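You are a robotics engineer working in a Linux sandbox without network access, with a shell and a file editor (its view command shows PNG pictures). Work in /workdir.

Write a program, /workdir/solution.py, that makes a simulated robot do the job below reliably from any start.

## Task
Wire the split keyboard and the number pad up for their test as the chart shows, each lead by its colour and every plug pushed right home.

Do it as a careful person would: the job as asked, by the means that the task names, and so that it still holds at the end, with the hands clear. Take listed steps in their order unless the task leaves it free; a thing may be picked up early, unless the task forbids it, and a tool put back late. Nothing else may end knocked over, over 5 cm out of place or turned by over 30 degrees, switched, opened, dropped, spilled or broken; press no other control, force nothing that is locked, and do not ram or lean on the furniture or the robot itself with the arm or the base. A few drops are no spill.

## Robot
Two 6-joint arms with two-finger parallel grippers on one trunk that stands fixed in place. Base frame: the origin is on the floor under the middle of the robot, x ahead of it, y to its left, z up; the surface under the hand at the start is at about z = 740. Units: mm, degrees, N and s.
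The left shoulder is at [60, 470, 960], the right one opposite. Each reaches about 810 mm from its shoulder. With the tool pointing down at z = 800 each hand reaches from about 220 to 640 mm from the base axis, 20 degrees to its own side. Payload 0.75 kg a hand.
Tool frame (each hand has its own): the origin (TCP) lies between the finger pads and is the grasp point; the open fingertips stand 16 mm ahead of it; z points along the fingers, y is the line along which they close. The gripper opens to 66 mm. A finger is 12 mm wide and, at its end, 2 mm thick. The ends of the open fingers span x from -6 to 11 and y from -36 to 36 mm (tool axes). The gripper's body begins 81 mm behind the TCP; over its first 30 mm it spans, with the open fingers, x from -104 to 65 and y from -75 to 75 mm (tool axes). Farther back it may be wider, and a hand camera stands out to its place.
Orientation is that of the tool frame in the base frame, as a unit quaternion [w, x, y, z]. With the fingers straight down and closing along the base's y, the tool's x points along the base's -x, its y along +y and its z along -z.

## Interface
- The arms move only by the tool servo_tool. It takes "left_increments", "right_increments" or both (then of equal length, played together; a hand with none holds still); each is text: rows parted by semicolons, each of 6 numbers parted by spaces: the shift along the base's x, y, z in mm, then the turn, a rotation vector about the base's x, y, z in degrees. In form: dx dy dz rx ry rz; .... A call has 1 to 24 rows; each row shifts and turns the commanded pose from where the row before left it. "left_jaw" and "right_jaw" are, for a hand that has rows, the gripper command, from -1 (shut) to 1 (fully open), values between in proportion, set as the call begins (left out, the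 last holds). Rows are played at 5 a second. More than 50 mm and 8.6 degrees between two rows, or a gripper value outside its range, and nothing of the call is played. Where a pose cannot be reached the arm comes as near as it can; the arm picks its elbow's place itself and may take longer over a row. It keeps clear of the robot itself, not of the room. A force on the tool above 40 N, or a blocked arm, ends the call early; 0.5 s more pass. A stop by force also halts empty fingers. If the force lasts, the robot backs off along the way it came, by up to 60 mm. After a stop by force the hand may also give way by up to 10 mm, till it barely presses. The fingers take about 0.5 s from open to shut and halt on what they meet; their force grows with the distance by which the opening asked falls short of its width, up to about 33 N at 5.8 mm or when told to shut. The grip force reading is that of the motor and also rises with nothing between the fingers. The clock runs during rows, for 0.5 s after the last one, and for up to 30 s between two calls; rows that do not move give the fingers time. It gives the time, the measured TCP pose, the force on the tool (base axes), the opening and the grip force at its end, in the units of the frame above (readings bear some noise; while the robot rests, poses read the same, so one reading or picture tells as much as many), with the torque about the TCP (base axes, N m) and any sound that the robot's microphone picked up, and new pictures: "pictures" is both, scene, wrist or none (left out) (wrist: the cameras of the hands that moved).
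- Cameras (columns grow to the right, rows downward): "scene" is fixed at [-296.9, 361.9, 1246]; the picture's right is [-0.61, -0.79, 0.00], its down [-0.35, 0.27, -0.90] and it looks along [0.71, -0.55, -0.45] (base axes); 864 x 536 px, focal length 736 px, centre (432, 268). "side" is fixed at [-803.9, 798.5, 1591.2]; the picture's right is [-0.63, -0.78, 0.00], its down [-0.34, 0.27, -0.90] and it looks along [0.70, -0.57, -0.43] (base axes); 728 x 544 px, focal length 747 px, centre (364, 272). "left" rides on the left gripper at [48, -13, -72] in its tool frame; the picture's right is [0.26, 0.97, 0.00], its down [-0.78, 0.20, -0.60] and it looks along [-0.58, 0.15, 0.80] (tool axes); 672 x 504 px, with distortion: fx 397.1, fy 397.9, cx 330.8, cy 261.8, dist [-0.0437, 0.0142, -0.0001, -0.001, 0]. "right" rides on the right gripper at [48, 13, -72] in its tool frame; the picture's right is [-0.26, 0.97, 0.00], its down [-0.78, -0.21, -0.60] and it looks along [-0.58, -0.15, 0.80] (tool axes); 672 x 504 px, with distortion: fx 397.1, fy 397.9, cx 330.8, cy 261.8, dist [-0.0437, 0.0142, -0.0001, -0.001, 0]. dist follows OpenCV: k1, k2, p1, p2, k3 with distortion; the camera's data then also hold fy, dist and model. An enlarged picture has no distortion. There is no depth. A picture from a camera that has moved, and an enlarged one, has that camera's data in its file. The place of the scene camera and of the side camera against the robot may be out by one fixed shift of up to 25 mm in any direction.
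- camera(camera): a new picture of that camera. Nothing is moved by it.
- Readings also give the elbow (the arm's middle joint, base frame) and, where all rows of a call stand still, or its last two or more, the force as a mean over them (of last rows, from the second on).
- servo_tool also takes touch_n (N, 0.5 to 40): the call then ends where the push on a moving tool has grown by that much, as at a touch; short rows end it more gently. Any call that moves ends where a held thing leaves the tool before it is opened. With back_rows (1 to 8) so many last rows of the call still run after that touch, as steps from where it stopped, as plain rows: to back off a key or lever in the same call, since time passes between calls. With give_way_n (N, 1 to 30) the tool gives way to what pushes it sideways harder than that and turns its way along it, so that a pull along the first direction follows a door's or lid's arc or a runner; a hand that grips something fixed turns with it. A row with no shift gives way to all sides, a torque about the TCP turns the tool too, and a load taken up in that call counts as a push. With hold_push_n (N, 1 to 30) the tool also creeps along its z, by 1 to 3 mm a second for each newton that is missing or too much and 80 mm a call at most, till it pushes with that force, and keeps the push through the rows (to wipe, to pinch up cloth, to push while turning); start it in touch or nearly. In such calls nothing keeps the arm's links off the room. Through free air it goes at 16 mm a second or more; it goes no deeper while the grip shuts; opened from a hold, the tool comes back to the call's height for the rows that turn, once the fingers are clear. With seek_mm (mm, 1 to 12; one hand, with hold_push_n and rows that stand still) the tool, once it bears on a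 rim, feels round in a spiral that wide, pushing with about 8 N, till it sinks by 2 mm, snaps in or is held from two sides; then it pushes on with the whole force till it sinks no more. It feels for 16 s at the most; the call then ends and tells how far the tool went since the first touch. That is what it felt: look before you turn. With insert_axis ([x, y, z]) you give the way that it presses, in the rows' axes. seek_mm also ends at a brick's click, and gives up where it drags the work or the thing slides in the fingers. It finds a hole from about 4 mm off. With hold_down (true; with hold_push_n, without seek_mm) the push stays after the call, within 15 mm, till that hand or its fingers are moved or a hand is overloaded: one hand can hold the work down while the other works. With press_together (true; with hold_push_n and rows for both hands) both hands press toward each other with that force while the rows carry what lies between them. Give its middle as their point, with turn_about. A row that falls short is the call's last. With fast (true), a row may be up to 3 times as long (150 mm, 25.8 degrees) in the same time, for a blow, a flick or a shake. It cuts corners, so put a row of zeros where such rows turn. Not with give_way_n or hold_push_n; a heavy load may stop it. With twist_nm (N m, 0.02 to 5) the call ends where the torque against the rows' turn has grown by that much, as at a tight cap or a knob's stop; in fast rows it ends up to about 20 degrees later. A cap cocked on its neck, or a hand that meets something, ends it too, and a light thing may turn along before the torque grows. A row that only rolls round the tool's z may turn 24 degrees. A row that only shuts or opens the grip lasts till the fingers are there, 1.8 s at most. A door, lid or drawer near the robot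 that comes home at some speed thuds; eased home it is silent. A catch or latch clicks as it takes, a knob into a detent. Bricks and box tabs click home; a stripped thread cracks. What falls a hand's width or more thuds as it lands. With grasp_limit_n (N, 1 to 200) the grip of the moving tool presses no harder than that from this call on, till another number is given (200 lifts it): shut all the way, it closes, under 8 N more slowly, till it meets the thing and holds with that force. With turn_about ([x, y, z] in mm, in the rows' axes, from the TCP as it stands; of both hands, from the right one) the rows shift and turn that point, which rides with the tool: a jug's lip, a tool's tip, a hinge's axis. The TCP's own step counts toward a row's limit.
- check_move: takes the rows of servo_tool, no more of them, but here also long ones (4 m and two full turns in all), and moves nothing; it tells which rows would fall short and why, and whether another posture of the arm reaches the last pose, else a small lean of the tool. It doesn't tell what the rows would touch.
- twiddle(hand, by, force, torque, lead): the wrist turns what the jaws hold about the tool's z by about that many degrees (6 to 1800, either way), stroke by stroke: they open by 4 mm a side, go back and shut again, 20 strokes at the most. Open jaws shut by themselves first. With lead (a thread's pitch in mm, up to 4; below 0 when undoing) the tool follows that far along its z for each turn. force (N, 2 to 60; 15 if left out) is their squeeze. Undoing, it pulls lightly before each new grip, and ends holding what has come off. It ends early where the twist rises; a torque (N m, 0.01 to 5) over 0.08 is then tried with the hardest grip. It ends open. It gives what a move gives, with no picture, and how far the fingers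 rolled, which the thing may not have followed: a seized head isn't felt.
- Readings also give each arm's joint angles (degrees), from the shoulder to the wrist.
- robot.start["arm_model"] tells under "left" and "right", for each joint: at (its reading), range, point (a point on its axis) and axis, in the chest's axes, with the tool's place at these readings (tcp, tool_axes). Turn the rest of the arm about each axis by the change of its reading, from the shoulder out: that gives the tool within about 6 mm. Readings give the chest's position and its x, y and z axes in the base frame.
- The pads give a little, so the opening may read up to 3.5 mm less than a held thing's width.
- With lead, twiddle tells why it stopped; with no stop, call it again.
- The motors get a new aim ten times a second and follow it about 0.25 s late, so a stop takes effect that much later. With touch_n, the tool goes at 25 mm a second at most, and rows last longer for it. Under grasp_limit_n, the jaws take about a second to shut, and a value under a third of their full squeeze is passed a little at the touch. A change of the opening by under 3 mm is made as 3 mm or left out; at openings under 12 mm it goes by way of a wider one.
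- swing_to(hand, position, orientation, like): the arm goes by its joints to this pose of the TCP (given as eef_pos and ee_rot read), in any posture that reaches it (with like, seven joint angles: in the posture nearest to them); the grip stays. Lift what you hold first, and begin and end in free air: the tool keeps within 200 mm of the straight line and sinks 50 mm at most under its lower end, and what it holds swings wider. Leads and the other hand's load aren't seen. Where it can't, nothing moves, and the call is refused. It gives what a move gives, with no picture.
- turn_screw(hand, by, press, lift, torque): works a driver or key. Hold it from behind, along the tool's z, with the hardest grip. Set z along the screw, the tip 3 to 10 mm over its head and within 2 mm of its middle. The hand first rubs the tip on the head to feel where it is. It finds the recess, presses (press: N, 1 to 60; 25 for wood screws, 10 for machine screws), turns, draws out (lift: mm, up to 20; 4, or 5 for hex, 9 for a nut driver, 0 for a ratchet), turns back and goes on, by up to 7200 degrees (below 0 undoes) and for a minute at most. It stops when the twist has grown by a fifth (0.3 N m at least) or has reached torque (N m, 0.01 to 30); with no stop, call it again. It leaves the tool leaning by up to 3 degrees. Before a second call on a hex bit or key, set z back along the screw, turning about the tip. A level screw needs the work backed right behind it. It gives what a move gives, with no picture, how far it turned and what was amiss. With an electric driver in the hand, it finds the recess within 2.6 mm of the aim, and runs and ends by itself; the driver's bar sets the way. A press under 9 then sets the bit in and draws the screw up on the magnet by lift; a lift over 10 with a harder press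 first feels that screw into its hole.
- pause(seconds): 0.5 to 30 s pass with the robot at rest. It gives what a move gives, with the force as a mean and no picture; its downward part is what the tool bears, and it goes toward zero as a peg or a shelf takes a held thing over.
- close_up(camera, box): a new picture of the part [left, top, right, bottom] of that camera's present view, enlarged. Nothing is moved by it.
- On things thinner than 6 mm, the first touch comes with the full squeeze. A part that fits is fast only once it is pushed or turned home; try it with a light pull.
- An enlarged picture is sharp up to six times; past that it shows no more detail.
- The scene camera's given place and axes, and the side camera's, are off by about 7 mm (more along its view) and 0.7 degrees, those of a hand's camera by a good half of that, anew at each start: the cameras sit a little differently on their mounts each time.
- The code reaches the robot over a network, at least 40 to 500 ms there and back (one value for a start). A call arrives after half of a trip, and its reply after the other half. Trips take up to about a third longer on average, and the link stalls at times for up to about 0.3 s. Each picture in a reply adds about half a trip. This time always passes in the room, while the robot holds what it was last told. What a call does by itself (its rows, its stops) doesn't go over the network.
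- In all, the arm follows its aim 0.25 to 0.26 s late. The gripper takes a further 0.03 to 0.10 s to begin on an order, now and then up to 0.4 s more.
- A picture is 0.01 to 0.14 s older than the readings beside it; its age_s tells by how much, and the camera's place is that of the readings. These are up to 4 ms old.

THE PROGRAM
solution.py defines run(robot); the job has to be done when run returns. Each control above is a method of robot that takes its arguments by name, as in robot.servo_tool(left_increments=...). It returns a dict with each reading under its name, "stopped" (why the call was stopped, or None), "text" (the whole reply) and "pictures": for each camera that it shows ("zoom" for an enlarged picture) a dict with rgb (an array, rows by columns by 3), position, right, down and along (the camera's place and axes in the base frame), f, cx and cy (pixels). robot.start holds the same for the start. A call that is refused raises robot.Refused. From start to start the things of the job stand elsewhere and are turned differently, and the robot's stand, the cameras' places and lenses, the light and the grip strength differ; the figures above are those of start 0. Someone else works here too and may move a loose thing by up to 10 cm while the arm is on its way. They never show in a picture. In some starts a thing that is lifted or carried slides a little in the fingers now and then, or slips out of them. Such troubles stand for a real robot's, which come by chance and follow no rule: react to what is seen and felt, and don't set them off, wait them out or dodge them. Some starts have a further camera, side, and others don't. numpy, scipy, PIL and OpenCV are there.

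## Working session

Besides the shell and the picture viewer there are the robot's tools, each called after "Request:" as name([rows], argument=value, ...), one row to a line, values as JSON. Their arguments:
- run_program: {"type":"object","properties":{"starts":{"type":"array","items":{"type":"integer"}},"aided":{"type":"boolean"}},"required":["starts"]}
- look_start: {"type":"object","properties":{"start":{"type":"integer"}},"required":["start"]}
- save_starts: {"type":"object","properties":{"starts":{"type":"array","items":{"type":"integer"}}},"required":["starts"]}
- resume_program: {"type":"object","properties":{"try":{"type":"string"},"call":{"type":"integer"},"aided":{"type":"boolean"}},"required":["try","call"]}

Start 0 reads:
time: 0.0
left_eef_pos: [351.7, 19.1, 983.9]
left_ee_rot: [-0.007, 0.003, 1.0, 0.01]
left_force: [-0.2, 0.9, 0.1]
left_ft_torque: [-0.01, 0.02, -0.04]
left_width: 65.9
left_grasp_force: 0.0
left_joint angles: [57.1, 41.9, 0.0, 40.4, 0.0, 99.1, 56.7]
left_elbow: [193.0, 265.1, 1143.1]
right_eef_pos: [367.5, -353.6, 1061.7]
right_ee_rot: [-0.008, 0.002, 1.0, -0.003]
right_force: [-0.7, -0.6, -0.4]
right_ft_torque: [-0.03, 0.0, -0.05]
right_width: 65.9
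right_grasp_force: 0.1
right_joint angles: [20.7, -5.1, 0.0, 95.6, 0.1, 90.5, 20.9]
right_elbow: [90.0, -459.1, 1264.0]
chest position: [-0.1, -0.0, 959.8]
chest axes: [[1.0, 0.0, 0.0], [0.0, 1.0, 0.0], [0.0, 0.0, 1.0]]
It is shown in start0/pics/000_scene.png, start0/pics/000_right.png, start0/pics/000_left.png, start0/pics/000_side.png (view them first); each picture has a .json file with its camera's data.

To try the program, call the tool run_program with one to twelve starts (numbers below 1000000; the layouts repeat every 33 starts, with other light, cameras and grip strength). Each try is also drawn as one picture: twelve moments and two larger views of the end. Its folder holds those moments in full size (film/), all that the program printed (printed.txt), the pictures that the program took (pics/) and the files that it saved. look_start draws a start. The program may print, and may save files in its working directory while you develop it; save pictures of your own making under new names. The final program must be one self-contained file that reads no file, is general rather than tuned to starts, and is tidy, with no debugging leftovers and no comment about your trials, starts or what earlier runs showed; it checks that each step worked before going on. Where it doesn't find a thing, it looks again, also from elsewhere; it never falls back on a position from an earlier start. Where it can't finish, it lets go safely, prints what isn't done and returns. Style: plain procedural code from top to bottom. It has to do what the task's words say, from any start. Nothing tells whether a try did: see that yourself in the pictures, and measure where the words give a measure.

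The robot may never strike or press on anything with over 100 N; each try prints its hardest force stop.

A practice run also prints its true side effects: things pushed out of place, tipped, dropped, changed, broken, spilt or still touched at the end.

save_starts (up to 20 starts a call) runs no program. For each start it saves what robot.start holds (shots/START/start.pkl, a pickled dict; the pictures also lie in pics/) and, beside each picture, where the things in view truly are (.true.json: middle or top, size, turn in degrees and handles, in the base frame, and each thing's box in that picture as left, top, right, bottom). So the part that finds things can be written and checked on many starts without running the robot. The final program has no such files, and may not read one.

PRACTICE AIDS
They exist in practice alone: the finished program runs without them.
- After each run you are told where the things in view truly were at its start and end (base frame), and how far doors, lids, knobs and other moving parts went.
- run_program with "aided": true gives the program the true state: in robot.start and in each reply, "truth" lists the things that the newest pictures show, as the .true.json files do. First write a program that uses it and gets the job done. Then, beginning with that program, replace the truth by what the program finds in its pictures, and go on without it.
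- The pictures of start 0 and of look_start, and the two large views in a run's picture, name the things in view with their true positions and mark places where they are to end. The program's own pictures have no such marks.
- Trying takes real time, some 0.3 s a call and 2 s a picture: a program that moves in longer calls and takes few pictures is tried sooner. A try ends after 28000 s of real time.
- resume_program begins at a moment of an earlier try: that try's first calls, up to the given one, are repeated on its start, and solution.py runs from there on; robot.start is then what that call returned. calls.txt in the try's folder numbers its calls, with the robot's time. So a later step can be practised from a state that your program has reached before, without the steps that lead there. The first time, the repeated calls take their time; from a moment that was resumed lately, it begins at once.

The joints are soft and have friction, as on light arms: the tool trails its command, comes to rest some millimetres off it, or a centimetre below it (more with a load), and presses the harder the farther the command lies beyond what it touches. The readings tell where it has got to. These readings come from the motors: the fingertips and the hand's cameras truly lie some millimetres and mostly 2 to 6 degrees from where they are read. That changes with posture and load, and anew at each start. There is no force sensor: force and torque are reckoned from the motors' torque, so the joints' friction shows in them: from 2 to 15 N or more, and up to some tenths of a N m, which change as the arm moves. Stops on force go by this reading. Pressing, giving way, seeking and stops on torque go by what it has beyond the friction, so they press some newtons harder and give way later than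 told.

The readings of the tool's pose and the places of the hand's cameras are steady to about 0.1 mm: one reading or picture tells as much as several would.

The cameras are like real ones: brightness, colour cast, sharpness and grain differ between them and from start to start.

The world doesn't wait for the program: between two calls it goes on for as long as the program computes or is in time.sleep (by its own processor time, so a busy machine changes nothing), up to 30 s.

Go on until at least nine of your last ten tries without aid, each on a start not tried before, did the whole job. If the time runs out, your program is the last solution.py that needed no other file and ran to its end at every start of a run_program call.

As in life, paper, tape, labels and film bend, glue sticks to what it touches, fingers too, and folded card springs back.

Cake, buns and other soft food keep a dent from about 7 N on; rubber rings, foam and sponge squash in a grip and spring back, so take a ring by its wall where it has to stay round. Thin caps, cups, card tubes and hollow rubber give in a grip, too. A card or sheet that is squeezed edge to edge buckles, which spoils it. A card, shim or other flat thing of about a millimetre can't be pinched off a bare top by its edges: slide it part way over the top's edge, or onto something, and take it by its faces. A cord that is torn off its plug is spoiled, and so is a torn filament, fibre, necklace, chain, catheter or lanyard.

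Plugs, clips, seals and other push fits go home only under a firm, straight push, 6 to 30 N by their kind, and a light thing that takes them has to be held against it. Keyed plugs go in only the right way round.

```bash
cd /workdir; ls -laR . | head -50; cat start0/pics/*.json; nproc; free -g; python3 --version; pip list 2>/dev/null
```

```text
.:
total 16
drwxr-xr-x  4 agent agent 4096 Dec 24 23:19 .
drwxr-xr-x 22 root  root  4096 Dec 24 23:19 ..
drwxr-xr-x  2 agent agent 4096 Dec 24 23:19 pics
drwxr-xr-x  3 agent agent 4096 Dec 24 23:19 start0

./pics:
total 8
drwxr-xr-x 2 agent agent 4096 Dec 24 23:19 .
drwxr-xr-x 4 agent agent 4096 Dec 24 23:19 ..

./start0:
total 12
drwxr-xr-x 3 agent agent 4096 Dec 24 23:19 .
drwxr-xr-x 4 agent agent 4096 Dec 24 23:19 ..
drwxr-xr-x 2 agent agent 4096 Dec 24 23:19 pics

./start0/pics:
total 2128
drwxr-xr-x 2 agent agent   4096 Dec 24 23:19 .
drwxr-xr-x 3 agent agent   4096 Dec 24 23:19 ..
-rw-r--r-- 1 agent agent    272 Jan  1  1970 000_left.json
-rw-r--r-- 1 agent agent 470935 Jan  1  1970 000_left.png
-rw-r--r-- 1 agent agent    278 Jan  1  1970 000_right.json
-rw-r--r-- 1 agent agent 441190 Jan  1  1970 000_right.png
-rw-r--r-- 1 agent agent    197 Jan  1  1970 000_scene.json
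-rw-r--r-- 1 agent agent 641246 Jan  1  1970 000_scene.png
-rw-r--r-- 1 agent agent    198 Jan  1  1970 000_side.json
-rw-r--r-- 1 agent agent 596635 Jan  1  1970 000_side.png
{"position": [304.6, 5.1, 1055.6], "right": [-0.2511, 0.9677, 0.0245], "down": [0.7843, 0.1885, 0.591], "along": [0.5674, 0.1676, -0.8063], "f": 397.1, "cx": 330.8, "cy": 261.8, "fy": 397.9, "dist": [-0.0437, 0.0142, -0.0001, -0.001, 0], "model": "radial", "age_s": 0.038}{"position": [320.9, -339.5, 1135.1], "right": [0.2581, 0.9661, -0.0082], "down": [0.7844, -0.2046, 0.5856], "along": [0.5641, -0.1576, -0.8106], "f": 397.1, "cx": 330.8, "cy": 261.8, "fy": 397.9, "dist": [-0.0437, 0.0142, -0.0001, -0.001, 0], "model": "radial", "age_s": 0.037}{"position": [-296.9, 361.9, 1246.0], "right": [-0.6102, -0.7923, 0.0], "down": [-0.353, 0.2719, -0.8952], "along": [0.7093, -0.5462, -0.4456], "f": 736.3, "cx": 432.0, "cy": 268.0, "age_s": 0.094}{"position": [-803.9, 798.5, 1591.2], "right": [-0.6277, -0.7785, 0.0], "down": [-0.3384, 0.2728, -0.9006], "along": [0.7011, -0.5653, -0.4346], "f": 747.3, "cx": 364.0, "cy": 272.0, "age_s": 0.071}2
               total        used        free      shared  buff/cache   available
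Mem:               3           0           3           0           0           3
Swap:              0           0           0
Python 3.13.15
```

View /workdir/start0/pics/000_scene.png

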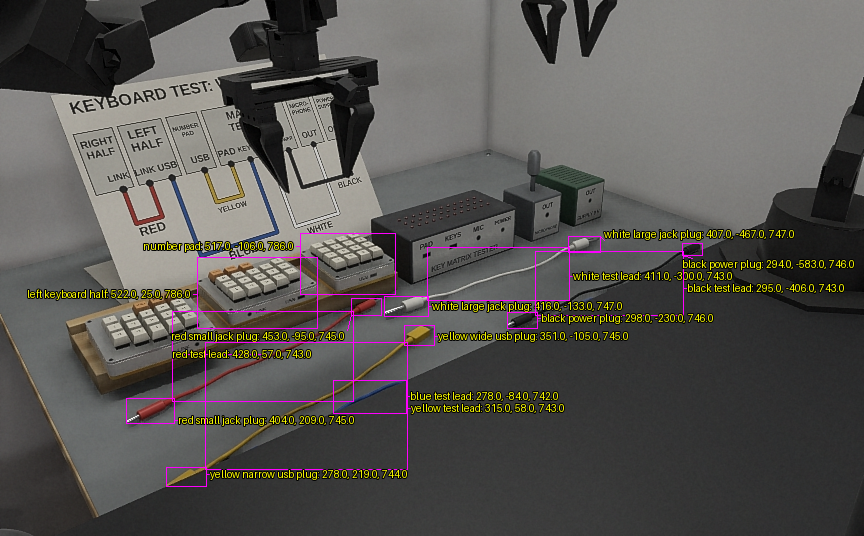

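View /workdir/start0/pics/000_right.png

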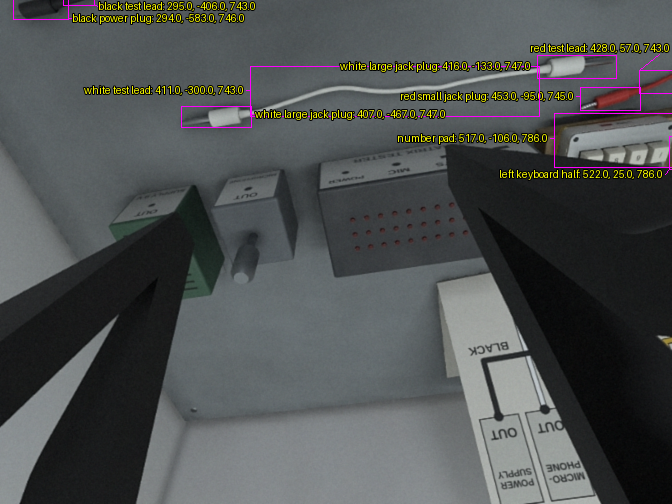

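View /workdir/start0/pics/000_left.png

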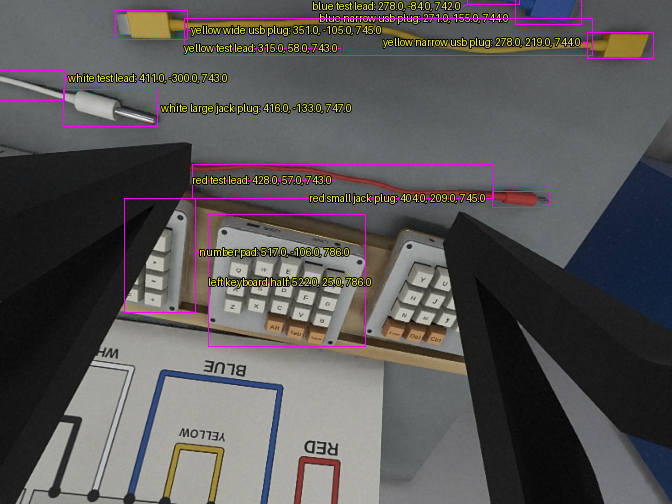

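View /workdir/start0/pics/000_side.png

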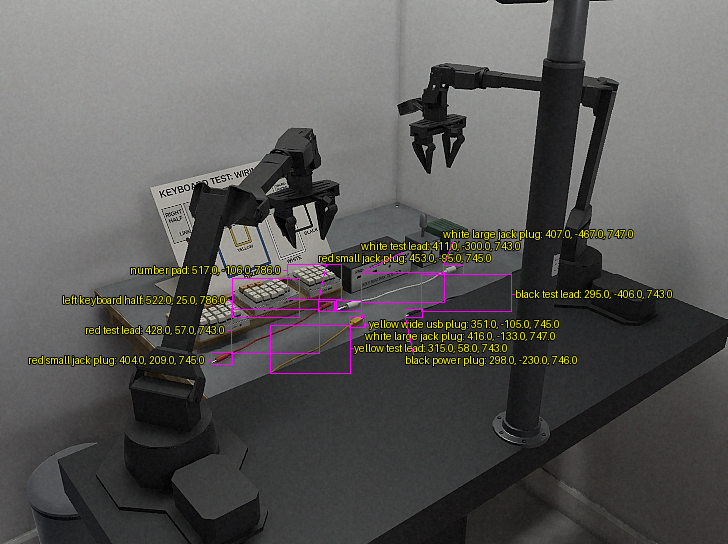

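Request:
save_starts(starts=[0,1,2,3,4,5,6,7,8,9,10,11,12,13,14,15,16,17,18,19])

```text
shots/0: start.pkl, pics/000_scene.true.json, pics/000_right.true.json, pics/000_left.true.json, pics/000_side.true.json
shots/1: start.pkl, pics/000_scene.true.json, pics/000_right.true.json, pics/000_left.true.json, pics/000_side.true.json
shots/2: start.pkl, pics/000_scene.true.json, pics/000_right.true.json, pics/000_left.true.json, pics/000_side.true.json
shots/3: start.pkl, pics/000_scene.true.json, pics/000_right.true.json, pics/000_left.true.json, pics/000_side.true.json
shots/4: start.pkl, pics/000_scene.true.json, pics/000_right.true.json, pics/000_left.true.json, pics/000_side.true.json
shots/5: start.pkl, pics/000_scene.true.json, pics/000_right.true.json, pics/000_left.true.json, pics/000_side.true.json
shots/6: start.pkl, pics/000_scene.true.json, pics/000_right.true.json, pics/000_left.true.json, pics/000_side.true.json
shots/7: start.pkl, pics/000_scene.true.json, pics/000_right.true.json, pics/000_left.true.json, pics/000_side.true.json
shots/8: start.pkl, pics/000_scene.true.json, pics/000_right.true.json, pics/000_left.true.json, pics/000_side.true.json
shots/9: start.pkl, pics/000_scene.true.json, pics/000_right.true.json, pics/000_left.true.json, pics/000_side.true.json
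shots/10: start.pkl, pics/000_scene.true.json, pics/000_right.true.json, pics/000_left.true.json, pics/000_side.true.json
shots/11: start.pkl, pics/000_scene.true.json, pics/000_right.true.json, pics/000_left.true.json, pics/000_side.true.json
shots/12: start.pkl, pics/000_scene.true.json, pics/000_right.true.json, pics/000_left.true.json, pics/000_side.true.json
shots/13: start.pkl, pics/000_scene.true.json, pics/000_right.true.json, pics/000_left.true.json, pics/000_side.true.json
shots/14: start.pkl, pics/000_scene.true.json, pics/000_right.true.json, pics/000_left.true.json, pics/000_side.true.json
shots/15: start.pkl, pics/000_scene.true.json, pics/000_right.true.json, pics/000_left.true.json, pics/000_side.true.json
shots/16: start.pkl, pics/000_scene.true.json, pics/000_right.true.json, pics/000_left.true.json, pics/000_side.true.json
shots/17: start.pkl, pics/000_scene.true.json, pics/000_right.true.json, pics/000_left.true.json, pics/000_side.true.json
shots/18: start.pkl, pics/000_scene.true.json, pics/000_right.true.json, pics/000_left.true.json, pics/000_side.true.json
shots/19: start.pkl, pics/000_scene.true.json, pics/000_right.true.json, pics/000_left.true.json, pics/000_side.true.json
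```

Request:
save_starts(starts=[20,21,22,23,24,25,26,27,28,29,30,31,32])

```text
shots/20: start.pkl, pics/000_scene.true.json, pics/000_right.true.json, pics/000_left.true.json, pics/000_side.true.json
shots/21: start.pkl, pics/000_scene.true.json, pics/000_right.true.json, pics/000_left.true.json, pics/000_side.true.json
shots/22: start.pkl, pics/000_scene.true.json, pics/000_right.true.json, pics/000_left.true.json, pics/000_side.true.json
shots/23: start.pkl, pics/000_scene.true.json, pics/000_right.true.json, pics/000_left.true.json, pics/000_side.true.json
shots/24: start.pkl, pics/000_scene.true.json, pics/000_right.true.json, pics/000_left.true.json, pics/000_side.true.json
shots/25: start.pkl, pics/000_scene.true.json, pics/000_right.true.json, pics/000_left.true.json, pics/000_side.true.json
shots/26: start.pkl, pics/000_scene.true.json, pics/000_right.true.json, pics/000_left.true.json, pics/000_side.true.json
shots/27: start.pkl, pics/000_scene.true.json, pics/000_right.true.json, pics/000_left.true.json, pics/000_side.true.json
shots/28: start.pkl, pics/000_scene.true.json, pics/000_right.true.json, pics/000_left.true.json, pics/000_side.true.json
shots/29: start.pkl, pics/000_scene.true.json, pics/000_right.true.json, pics/000_left.true.json, pics/000_side.true.json
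shots/30: start.pkl, pics/000_scene.true.json, pics/000_right.true.json, pics/000_left.true.json, pics/000_side.true.json
shots/31: start.pkl, pics/000_scene.true.json, pics/000_right.true.json, pics/000_left.true.json, pics/000_side.true.json
shots/32: start.pkl, pics/000_scene.true.json, pics/000_right.true.json, pics/000_left.true.json, pics/000_side.true.json
```

```bash
cd /workdir; ls shots/0 shots/0/pics; cat shots/0/pics/000_scene.true.json; echo; python3 -c "
import pickle
d=pickle.load(open('shots/0/start.pkl','rb'))
for k,v in d.items():
    if k=='pictures':
        for c,p in v.items(): print(c,{kk:(vv if kk!='rgb' else vv.shape) for kk,vv in p.items()})
    else: print(k,':',v)
"; python3 -c "
import cv2,scipy,numpy,PIL;print(cv2.__version__,scipy.__version__,numpy.__version__,PIL.__version__)
import importlib
for m in ['torch','sklearn','matplotlib','skimage','numba','mujoco','jax']:
    try: importlib.import_module(m); print(m,'ok')
    except Exception as e: print(m,'no')
"; which gcc g++ cc
```

```text
shots/0:
pics
start.pkl

shots/0/pics:
000_left.json
000_left.png
000_left.true.json
000_right.json
000_right.png
000_right.true.json
000_scene.json
000_scene.png
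000_scene.true.json
000_side.json
000_side.png
000_side.true.json
{"time_s": 0.0, "things": [{"name": "red test lead", "centre": [428.0, 57.0, 743.0], "corners": [[449.0, -72.0, 745.0], [408.0, 185.0, 745.0], [408.0, 185.0, 745.0], [449.0, -72.0, 745.0]], "top_z": 746.0, "box": [172, 311, 353, 401]}, {"name": "red small jack plug", "centre": [404.0, 209.0, 745.0], "size": [11.0, 11.0, 52.0], "yaw": 9.0, "tilt": 90, "foot_top_z": [739.0, 752.0], "box": [126, 398, 174, 423]}, {"name": "red small jack plug", "centre": [453.0, -95.0, 745.0], "size": [11.0, 11.0, 52.0], "yaw": -171.0, "tilt": 90, "foot_top_z": [739.0, 752.0], "box": [351, 298, 381, 315]}, {"name": "blue test lead", "centre": [278.0, -84.0, 742.0], "corners": [[272.0, -304.0, 745.0], [273.0, 135.0, 744.0], [273.0, 135.0, 744.0], [272.0, -304.0, 745.0]], "top_z": 745.0, "box": [333, 380, 406, 413]}, {"name": "blue narrow usb plug", "centre": [271.0, 155.0, 744.0], "size": [15.0, 9.0, 44.0], "yaw": 7.0, "tilt": 90, "foot_top_z": [740.0, 749.0]}, {"name": "yellow test lead", "centre": [315.0, 58.0, 743.0], "corners": [[347.0, -84.0, 745.0], [283.0, 199.0, 744.0], [283.0, 199.0, 744.0], [347.0, -84.0, 745.0]], "top_z": 745.0, "box": [205, 342, 407, 469]}, {"name": "yellow narrow usb plug", "centre": [278.0, 219.0, 744.0], "size": [15.0, 9.0, 44.0], "yaw": 15.0, "tilt": 90, "foot_top_z": [740.0, 749.0], "box": [166, 467, 206, 486]}, {"name": "yellow wide usb plug", "centre": [351.0, -105.0, 745.0], "size": [16.0, 10.0, 47.0], "yaw": -167.0, "tilt": 90, "foot_top_z": [740.0, 750.0], "box": [404, 325, 434, 345]}, {"name": "white test lead", "centre": [411.0, -300.0, 743.0], "corners": [[415.0, -165.0, 747.0], [415.0, -165.0, 747.0], [408.0, -435.0, 747.0], [408.0, -435.0, 747.0]], "top_z": 748.0, "box": [427, 247, 569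, 300]}, {"name": "white large jack plug", "centre": [416.0, -133.0, 747.0], "size": [15.0, 15.0, 68.0], "yaw": -2.0, "tilt": 90, "foot_top_z": [739.0, 756.0], "box": [384, 296, 428, 316]}, {"name": "white large jack plug", "centre": [407.0, -467.0, 747.0], "size": [15.0, 15.0, 68.0], "yaw": 178.0, "tilt": 90, "foot_top_z": [739.0, 756.0], "box": [568, 236, 600, 252]}, {"name": "black test lead", "centre": [295.0, -406.0, 743.0], "corners": [[298.0, -251.0, 746.0], [298.0, -251.0, 746.0], [294.0, -561.0, 746.0], [294.0, -561.0, 746.0]], "top_z": 746.0, "box": [535, 251, 683, 315]}, {"name": "black power plug", "centre": [298.0, -230.0, 746.0], "size": [12.0, 12.0, 48.0], "yaw": -1.0, "tilt": 90, "foot_top_z": [739.0, 753.0], "box": [507, 312, 537, 328]}, {"name": "black power plug", "centre": [294.0, -583.0, 746.0], "size": [12.0, 12.0, 48.0], "yaw": 179.0, "tilt": 90, "foot_top_z": [739.0, 753.0], "box": [682, 243, 702, 255]}, {"name": "left keyboard half", "centre": [522.0, 25.0, 786.0], "size": [120.0, 104.0, 38.0], "yaw": 90.0, "tilt": 0, "foot_top_z": [767.0, 805.0], "box": [197, 257, 317, 328]}, {"name": "number pad", "centre": [517.0, -106.0, 786.0], "size": [92.0, 104.0, 38.0], "yaw": 88.0, "tilt": 0, "foot_top_z": [767.0, 805.0], "box": [300, 233, 395, 294]}]}
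stopped : None
text : time: 0.0
left_eef_pos: [351.7, 19.1, 983.9]
left_ee_rot: [-0.007, 0.003, 1.0, 0.01]
left_force: [-0.2, 0.9, 0.1]
left_ft_torque: [-0.01, 0.02, -0.04]
left_width: 65.9
left_grasp_force: 0.0
left_joint angles: [57.1, 41.9, 0.0, 40.4, 0.0, 99.1, 56.7]
left_elbow: [193.0, 265.1, 1143.1]
right_eef_pos: [367.5, -353.6, 1061.7]
right_ee_rot: [-0.008, 0.002, 1.0, -0.003]
right_force: [-0.7, -0.6, -0.4]
right_ft_torque: [-0.03, 0.0, -0.05]
right_width: 65.9
right_grasp_force: 0.1
right_joint angles: [20.7, -5.1, 0.0, 95.6, 0.1, 90.5, 20.9]
right_elbow: [90.0, -459.1, 1264.0]
chest position: [-0.1, -0.0, 959.8]
chest axes: [[1.0, 0.0, 0.0], [0.0, 1.0, 0.0], [0.0, 0.0, 1.0]]
time : 0.0
left_eef_pos : [351.7, 19.1, 983.9]
left_ee_rot : [-0.007, 0.003, 1.0, 0.01]
left_force : [-0.2, 0.9, 0.1]
left_ft_torque : [-0.01, 0.02, -0.04]
left_width : 65.9
left_grasp_force : 0.0
left_joint angles : [57.1, 41.9, 0.0, 40.4, 0.0, 99.1, 56.7]
left_elbow : [193.0, 265.1, 1143.1]
right_eef_pos : [367.5, -353.6, 1061.7]
right_ee_rot : [-0.008, 0.002, 1.0, -0.003]
right_force : [-0.7, -0.6, -0.4]
right_ft_torque : [-0.03, 0.0, -0.05]
right_width : 65.9
right_grasp_force : 0.1
right_joint angles : [20.7, -5.1, 0.0, 95.6, 0.1, 90.5, 20.9]
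right_elbow : [90.0, -459.1, 1264.0]
chest position : [-0.1, -0.0, 959.8]
chest axes : [[1.0, 0.0, 0.0], [0.0, 1.0, 0.0], [0.0, 0.0, 1.0]]
scene {'position': array([-296.9,  361.9, 1246. ]), 'right': array([-0.6102, -0.7923,  0.    ]), 'down': array([-0.353 ,  0.2719, -0.8952]), 'along': array([ 0.7093, -0.5462, -0.4456]), 'f': 736.3, 'cx': 432.0, 'cy': 268.0, 'age_s': 0.094, 'rgb': (536, 864, 3)}
right {'position': array([ 320.9, -339.5, 1135.1]), 'right': array([ 0.2581,  0.9661, -0.0082]), 'down': array([ 0.7844, -0.2046,  0.5856]), 'along': array([ 0.5641, -0.1576, -0.8106]), 'f': 397.1, 'cx': 330.8, 'cy': 261.8, 'fy': 397.9, 'dist': array([-0.0437,  0.0142, -0.0001, -0.001 ,  0.    ]), 'model': 'radial', 'age_s': 0.037, 'rgb': (504, 672, 3)}
left {'position': array([ 304.6,    5.1, 1055.6]), 'right': array([-0.2511,  0.9677,  0.0245]), 'down': array([0.7843, 0.1885, 0.591 ]), 'along': array([ 0.5674,  0.1676, -0.8063]), 'f': 397.1, 'cx': 330.8, 'cy': 261.8, 'fy': 397.9, 'dist': array([-0.0437,  0.0142, -0.0001, -0.001 ,  0.    ]), 'model': 'radial', 'age_s': 0.038, 'rgb': (504, 672, 3)}
side {'position': array([-803.9,  798.5, 1591.2]), 'right': array([-0.6277, -0.7785,  0.    ]), 'down': array([-0.3384,  0.2728, -0.9006]), 'along': array([ 0.7011, -0.5653, -0.4346]), 'f': 747.3, 'cx': 364.0, 'cy': 272.0, 'age_s': 0.071, 'rgb': (544, 728, 3)}
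arm_model : {'left': {'at': [57.09, 41.92, 0.0, 40.43, 0.01, 99.1, 56.7], 'range': [[-175.0, 175.0], [-104.0, 70.0], [0.0, 0.0], [2.0, 178.0], [-175.0, 175.0], [-105.0, 126.0], [-175.0, 175.0]], 'point': [[60.0, 470.0, -48.1], [60.0, 470.0, 0.0], [60.0, 470.0, 0.0], [193.0, 264.5, 183.4], [300.6, 98.1, 210.0], [354.5, 14.9, 223.3], [353.0, 17.1, 118.6]], 'axis': [[0.0, 0.0, -1.0], [0.8396, 0.5433, 0.0], [0.0, 0.0, 0.0], [0.8396, 0.5433, 0.0], [-0.5384, 0.8321, -0.1331], [0.8396, 0.5432, -0.0002], [0.0139, -0.0211, 0.9997]], 'slides': [False, False, False, False, False, False, False], 'tcp': [351.8, 19.1, 23.7], 'tool_axes': [[-0.9999, 0.0059, 0.0133], [0.0062, 0.9998, 0.021], [-0.0131, 0.0211, -0.9997]]}, 'right': {'at': [20.71, -5.14, 0.0, 95.63, 0.05, 90.5, 20.88], 'range': [[-175.0, 175.0], [-104.0, 70.0], [0.0, 0.0], [2.0, 178.0], [-175.0, 175.0], [-105.0, 126.0], [-175.0, 175.0]], 'point': [[60.0, -470.0, -48.0], [60.0, -470.0, 0.0], [60.0, -470.0, 0.0], [90.3, -458.5, 304.1], [277.4, -387.8, 302.4], [370.9, -352.4, 301.5], [369.2, -353.0, 196.8]], 'axis': [[0.0, 0.0, 1.0], [-0.3537, 0.9354, 0.0], [0.0, 0.0, 0.0], [-0.3537, 0.9354, 0.0], [0.9353, 0.3537, -0.0086], [-0.3537, 0.9354, 0.0009], [-0.0165, -0.0053, -0.9998]], 'slides': [False, False, False, False, False, False, False], 'tcp': [367.7, -353.5, 101.8], 'tool_axes': [[-0.9999, 0.0037, 0.0157], [0.0037, 1.0, -0.0054], [-0.0157, -0.0053, -0.9999]]}}
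4.12.0 1.16.1 2.3.5 12.3.0
torch no
sklearn no
matplotlib no
skimage no
numba no
mujoco ok
jax nowhich: no gcc in (/usr/local/sbin:/usr/local/bin:/usr/sbin:/usr/bin:/sbin:/bin)
which: no g++ in (/usr/local/sbin:/usr/local/bin:/usr/sbin:/usr/bin:/sbin:/bin)
which: no cc in (/usr/local/sbin:/usr/local/bin:/usr/sbin:/usr/bin:/sbin:/bin)
```

```bash
cd /workdir; mkdir -p tmp; cat > montage.py <<'EOF'
import sys, cv2, numpy as np
def montage(ims, cols, size=None, labels=None):
    out=[]
    if size is None: size=(ims[0].shape[1],ims[0].shape[0])
    for i,im in enumerate(ims):
        s=min(size[0]/im.shape[1],size[1]/im.shape[0])
        r=cv2.resize(im,(int(im.shape[1]*s),int(im.shape[0]*s)),interpolation=cv2.INTER_AREA if s<1 else cv2.INTER_CUBIC)
        c=np.zeros((size[1],size[0],3),np.uint8); c[:r.shape[0],:r.shape[1]]=r
        if labels: cv2.putText(c,str(labels[i]),(4,16),0,0.5,(0,255,255),1)
        out.append(c)
    while len(out)%cols: out.append(np.zeros_like(out[0]))
    return np.vstack([np.hstack(out[i:i+cols]) for i in range(0,len(out),cols)])
if __name__=='__main__':
    o,cols,w,h=sys.argv[1],int(sys.argv[2]),int(sys.argv[3]),int(sys.argv[4])
    fs=sys.argv[5:]
    cv2.imwrite(o,montage([cv2.imread(f) for f in fs],cols,(w,h),[f[-28:] for f in fs]))
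EOF
python3 montage.py tmp/m1.png 3 648 402 $(for i in 0 1 2 3 4 5 6 7 8; do echo shots/$i/pics/000_scene.png; done)
python3 montage.py tmp/m2.png 3 648 402 $(for i in 9 10 11 12 13 14 15 16 17; do echo shots/$i/pics/000_scene.png; done)
python3 - <<'EOF'
import json,glob
for s in range(33):
    seen={}
    for f in glob.glob(f'shots/{s}/pics/*.true.json'):
        for t in json.load(open(f))['things']:
            seen[(t['name'],tuple(t['centre']))]=t
    print(s)
    if s<4:
        for k,t in sorted(seen.items()): print('   ',k,t.get('size'),t.get('yaw'),t.get('corners',''), t.get('foot_top_z',''))
EOF
```

```text
0
    ('black power plug', (294.0, -583.0, 746.0)) [12.0, 12.0, 48.0] 179.0  [739.0, 753.0]
    ('black power plug', (298.0, -230.0, 746.0)) [12.0, 12.0, 48.0] -1.0  [739.0, 753.0]
    ('black test lead', (295.0, -406.0, 743.0)) None None [[298.0, -251.0, 746.0], [298.0, -251.0, 746.0], [294.0, -561.0, 746.0], [294.0, -561.0, 746.0]] 
    ('blue narrow usb plug', (271.0, 155.0, 744.0)) [15.0, 9.0, 44.0] 7.0  [740.0, 749.0]
    ('blue test lead', (278.0, -84.0, 742.0)) None None [[272.0, -304.0, 745.0], [273.0, 135.0, 744.0], [273.0, 135.0, 744.0], [272.0, -304.0, 745.0]] 
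    ('left keyboard half', (522.0, 25.0, 786.0)) [120.0, 104.0, 38.0] 90.0  [767.0, 805.0]
    ('number pad', (517.0, -106.0, 786.0)) [92.0, 104.0, 38.0] 88.0  [767.0, 805.0]
    ('red small jack plug', (404.0, 209.0, 745.0)) [11.0, 11.0, 52.0] 9.0  [739.0, 752.0]
    ('red small jack plug', (453.0, -95.0, 745.0)) [11.0, 11.0, 52.0] -171.0  [739.0, 752.0]
    ('red test lead', (428.0, 57.0, 743.0)) None None [[449.0, -72.0, 745.0], [408.0, 185.0, 745.0], [408.0, 185.0, 745.0], [449.0, -72.0, 745.0]] 
    ('white large jack plug', (407.0, -467.0, 747.0)) [15.0, 15.0, 68.0] 178.0  [739.0, 756.0]
    ('white large jack plug', (416.0, -133.0, 747.0)) [15.0, 15.0, 68.0] -2.0  [739.0, 756.0]
    ('white test lead', (411.0, -300.0, 743.0)) None None [[415.0, -165.0, 747.0], [415.0, -165.0, 747.0], [408.0, -435.0, 747.0], [408.0, -435.0, 747.0]] 
    ('yellow narrow usb plug', (278.0, 219.0, 744.0)) [15.0, 9.0, 44.0] 15.0  [740.0, 749.0]
    ('yellow test lead', (315.0, 58.0, 743.0)) None None [[347.0, -84.0, 745.0], [283.0, 199.0, 744.0], [283.0, 199.0, 744.0], [347.0, -84.0, 745.0]] 
    ('yellow wide usb plug', (351.0, -105.0, 745.0)) [16.0, 10.0, 47.0] -167.0  [740.0, 750.0]
1
    ('black power plug', (249.0, -420.0, 746.0)) [12.0, 12.0, 48.0] 180.0  [739.0, 753.0]
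    ('black power plug', (250.0, -67.0, 746.0)) [12.0, 12.0, 48.0] 0.0  [739.0, 753.0]
    ('black test lead', (249.0, -243.0, 743.0)) None None [[250.0, -88.0, 746.0], [250.0, -88.0, 746.0], [249.0, -398.0, 746.0], [249.0, -398.0, 746.0]] 
    ('blue narrow usb plug', (295.0, 131.0, 744.0)) [15.0, 9.0, 44.0] -2.0  [740.0, 749.0]
    ('blue test lead', (285.0, -109.0, 742.0)) None None [[294.0, 111.0, 744.0], [294.0, 111.0, 744.0], [276.0, -329.0, 745.0], [276.0, -329.0, 745.0]] 
    ('blue wide usb plug', (276.0, -350.0, 745.0)) [16.0, 10.0, 47.0] 178.0  [740.0, 750.0]
    ('left keyboard half', (522.0, 75.0, 786.0)) [120.0, 104.0, 38.0] 90.0  [767.0, 805.0]
    ('red small jack plug', (455.0, -12.0, 745.0)) [11.0, 11.0, 52.0] 178.0  [739.0, 752.0]
    ('red small jack plug', (467.0, 296.0, 745.0)) [11.0, 11.0, 52.0] -3.0  [739.0, 752.0]
    ('red test lead', (460.0, 142.0, 743.0)) None None [[466.0, 272.0, 745.0], [466.0, 272.0, 745.0], [456.0, 12.0, 745.0], [456.0, 12.0, 745.0]] 
    ('white large jack plug', (393.0, -107.0, 747.0)) [15.0, 15.0, 68.0] 5.0  [739.0, 756.0]
    ('white large jack plug', (421.0, -440.0, 747.0)) [15.0, 15.0, 68.0] -175.0  [739.0, 756.0]
    ('white test lead', (406.0, -274.0, 743.0)) None None [[418.0, -408.0, 747.0], [396.0, -139.0, 747.0], [396.0, -139.0, 747.0], [418.0, -408.0, 747.0]] 
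    ('yellow narrow usb plug', (323.0, 193.0, 744.0)) [15.0, 9.0, 44.0] 0.0  [740.0, 749.0]
    ('yellow test lead', (323.0, 27.0, 743.0)) None None [[322.0, -118.0, 745.0], [323.0, 172.0, 744.0], [323.0, 172.0, 744.0], [322.0, -118.0, 745.0]] 
    ('yellow wide usb plug', (322.0, -139.0, 745.0)) [16.0, 10.0, 47.0] 180.0  [740.0, 750.0]
2
    ('black power plug', (241.0, -131.0, 746.0)) [12.0, 12.0, 48.0] 0.0  [739.0, 753.0]
    ('black power plug', (243.0, -485.0, 746.0)) [12.0, 12.0, 48.0] -180.0  [739.0, 753.0]
    ('black test lead', (241.0, -308.0, 743.0)) None None [[243.0, -463.0, 746.0], [241.0, -153.0, 746.0], [241.0, -153.0, 746.0], [243.0, -463.0, 746.0]] 
    ('blue narrow usb plug', (405.0, 141.0, 744.0)) [15.0, 9.0, 44.0] -12.0  [740.0, 749.0]
    ('blue test lead', (354.0, -94.0, 742.0)) None None [[401.0, 121.0, 744.0], [401.0, 121.0, 744.0], [307.0, -309.0, 745.0], [307.0, -309.0, 745.0]] 
    ('blue wide usb plug', (302.0, -330.0, 745.0)) [16.0, 10.0, 47.0] 168.0  [740.0, 750.0]
    ('left keyboard half', (515.0, 75.0, 786.0)) [120.0, 104.0, 38.0] 95.0  [767.0, 805.0]
    ('red small jack plug', (400.0, 276.0, 745.0)) [11.0, 11.0, 52.0] 11.0  [739.0, 752.0]
    ('red small jack plug', (461.0, -25.0, 745.0)) [11.0, 11.0, 52.0] -169.0  [739.0, 752.0]
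    ('red test lead', (430.0, 125.0, 743.0)) None None [[457.0, -2.0, 745.0], [405.0, 253.0, 745.0], [405.0, 253.0, 745.0], [457.0, -2.0, 745.0]] 
    ('white large jack plug', (394.0, -536.0, 747.0)) [15.0, 15.0, 68.0] 179.0  [739.0, 756.0]
    ('white large jack plug', (403.0, -202.0, 747.0)) [15.0, 15.0, 68.0] -2.0  [739.0, 756.0]
    ('white test lead', (397.0, -369.0, 743.0)) None None [[402.0, -234.0, 747.0], [402.0, -234.0, 747.0], [395.0, -504.0, 747.0], [395.0, -504.0, 747.0]] 
    ('yellow narrow usb plug', (291.0, 161.0, 744.0)) [15.0, 9.0, 44.0] 12.0  [740.0, 749.0]
    ('yellow test lead', (324.0, -1.0, 743.0)) None None [[354.0, -143.0, 746.0], [295.0, 141.0, 744.0], [295.0, 141.0, 744.0], [354.0, -143.0, 746.0]] 
    ('yellow wide usb plug', (359.0, -163.0, 745.0)) [16.0, 10.0, 47.0] -167.0  [740.0, 751.0]
3
    ('black power plug', (311.0, -459.0, 746.0)) [12.0, 12.0, 48.0] 172.0  [739.0, 753.0]
    ('black power plug', (360.0, -109.0, 746.0)) [12.0, 12.0, 48.0] -8.0  [739.0, 753.0]
    ('black test lead', (335.0, -283.0, 743.0)) None None [[357.0, -130.0, 746.0], [357.0, -130.0, 746.0], [314.0, -437.0, 746.0], [314.0, -437.0, 746.0]] 
    ('blue narrow usb plug', (353.0, 70.0, 744.0)) [15.0, 9.0, 44.0] 8.0  [740.0, 749.0]
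    ('blue test lead', (385.0, -169.0, 743.0)) None None [[414.0, -387.0, 746.0], [356.0, 49.0, 744.0], [356.0, 49.0, 744.0], [414.0, -387.0, 746.0]] 
    ('blue wide usb plug', (417.0, -408.0, 745.0)) [16.0, 10.0, 47.0] -172.0  [740.0, 751.0]
    ('left keyboard half', (522.0, 75.0, 786.0)) [120.0, 104.0, 38.0] 90.0  [767.0, 805.0]
    ('red small jack plug', (411.0, -110.0, 745.0)) [11.0, 11.0, 52.0] 171.0  [739.0, 752.0]
    ('red small jack plug', (461.0, 194.0, 745.0)) [11.0, 11.0, 52.0] -9.0  [739.0, 752.0]
    ('red test lead', (435.0, 42.0, 743.0)) None None [[457.0, 171.0, 745.0], [457.0, 171.0, 745.0], [415.0, -86.0, 745.0], [415.0, -86.0, 745.0]] 
    ('white large jack plug', (373.0, -550.0, 747.0)) [15.0, 15.0, 68.0] 169.0  [739.0, 756.0]
    ('white large jack plug', (435.0, -222.0, 747.0)) [15.0, 15.0, 68.0] -11.0  [739.0, 756.0]
    ('white test lead', (403.0, -386.0, 743.0)) None None [[429.0, -253.0, 747.0], [429.0, -253.0, 747.0], [379.0, -519.0, 747.0], [379.0, -519.0, 747.0]] 
    ('yellow narrow usb plug', (305.0, 280.0, 744.0)) [15.0, 9.0, 44.0] -3.0  [740.0, 749.0]
    ('yellow test lead', (298.0, 115.0, 743.0)) None None [[304.0, 259.0, 744.0], [304.0, 259.0, 744.0], [291.0, -30.0, 745.0], [291.0, -30.0, 745.0]] 
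    ('yellow wide usb plug', (289.0, -52.0, 745.0)) [16.0, 10.0, 47.0] 177.0  [740.0, 750.0]
4
5
6
7
8
9
10
11
12
13
14
15
16
17
18
19
20
21
22
23
24
25
26
27
28
29
30
31
32
```

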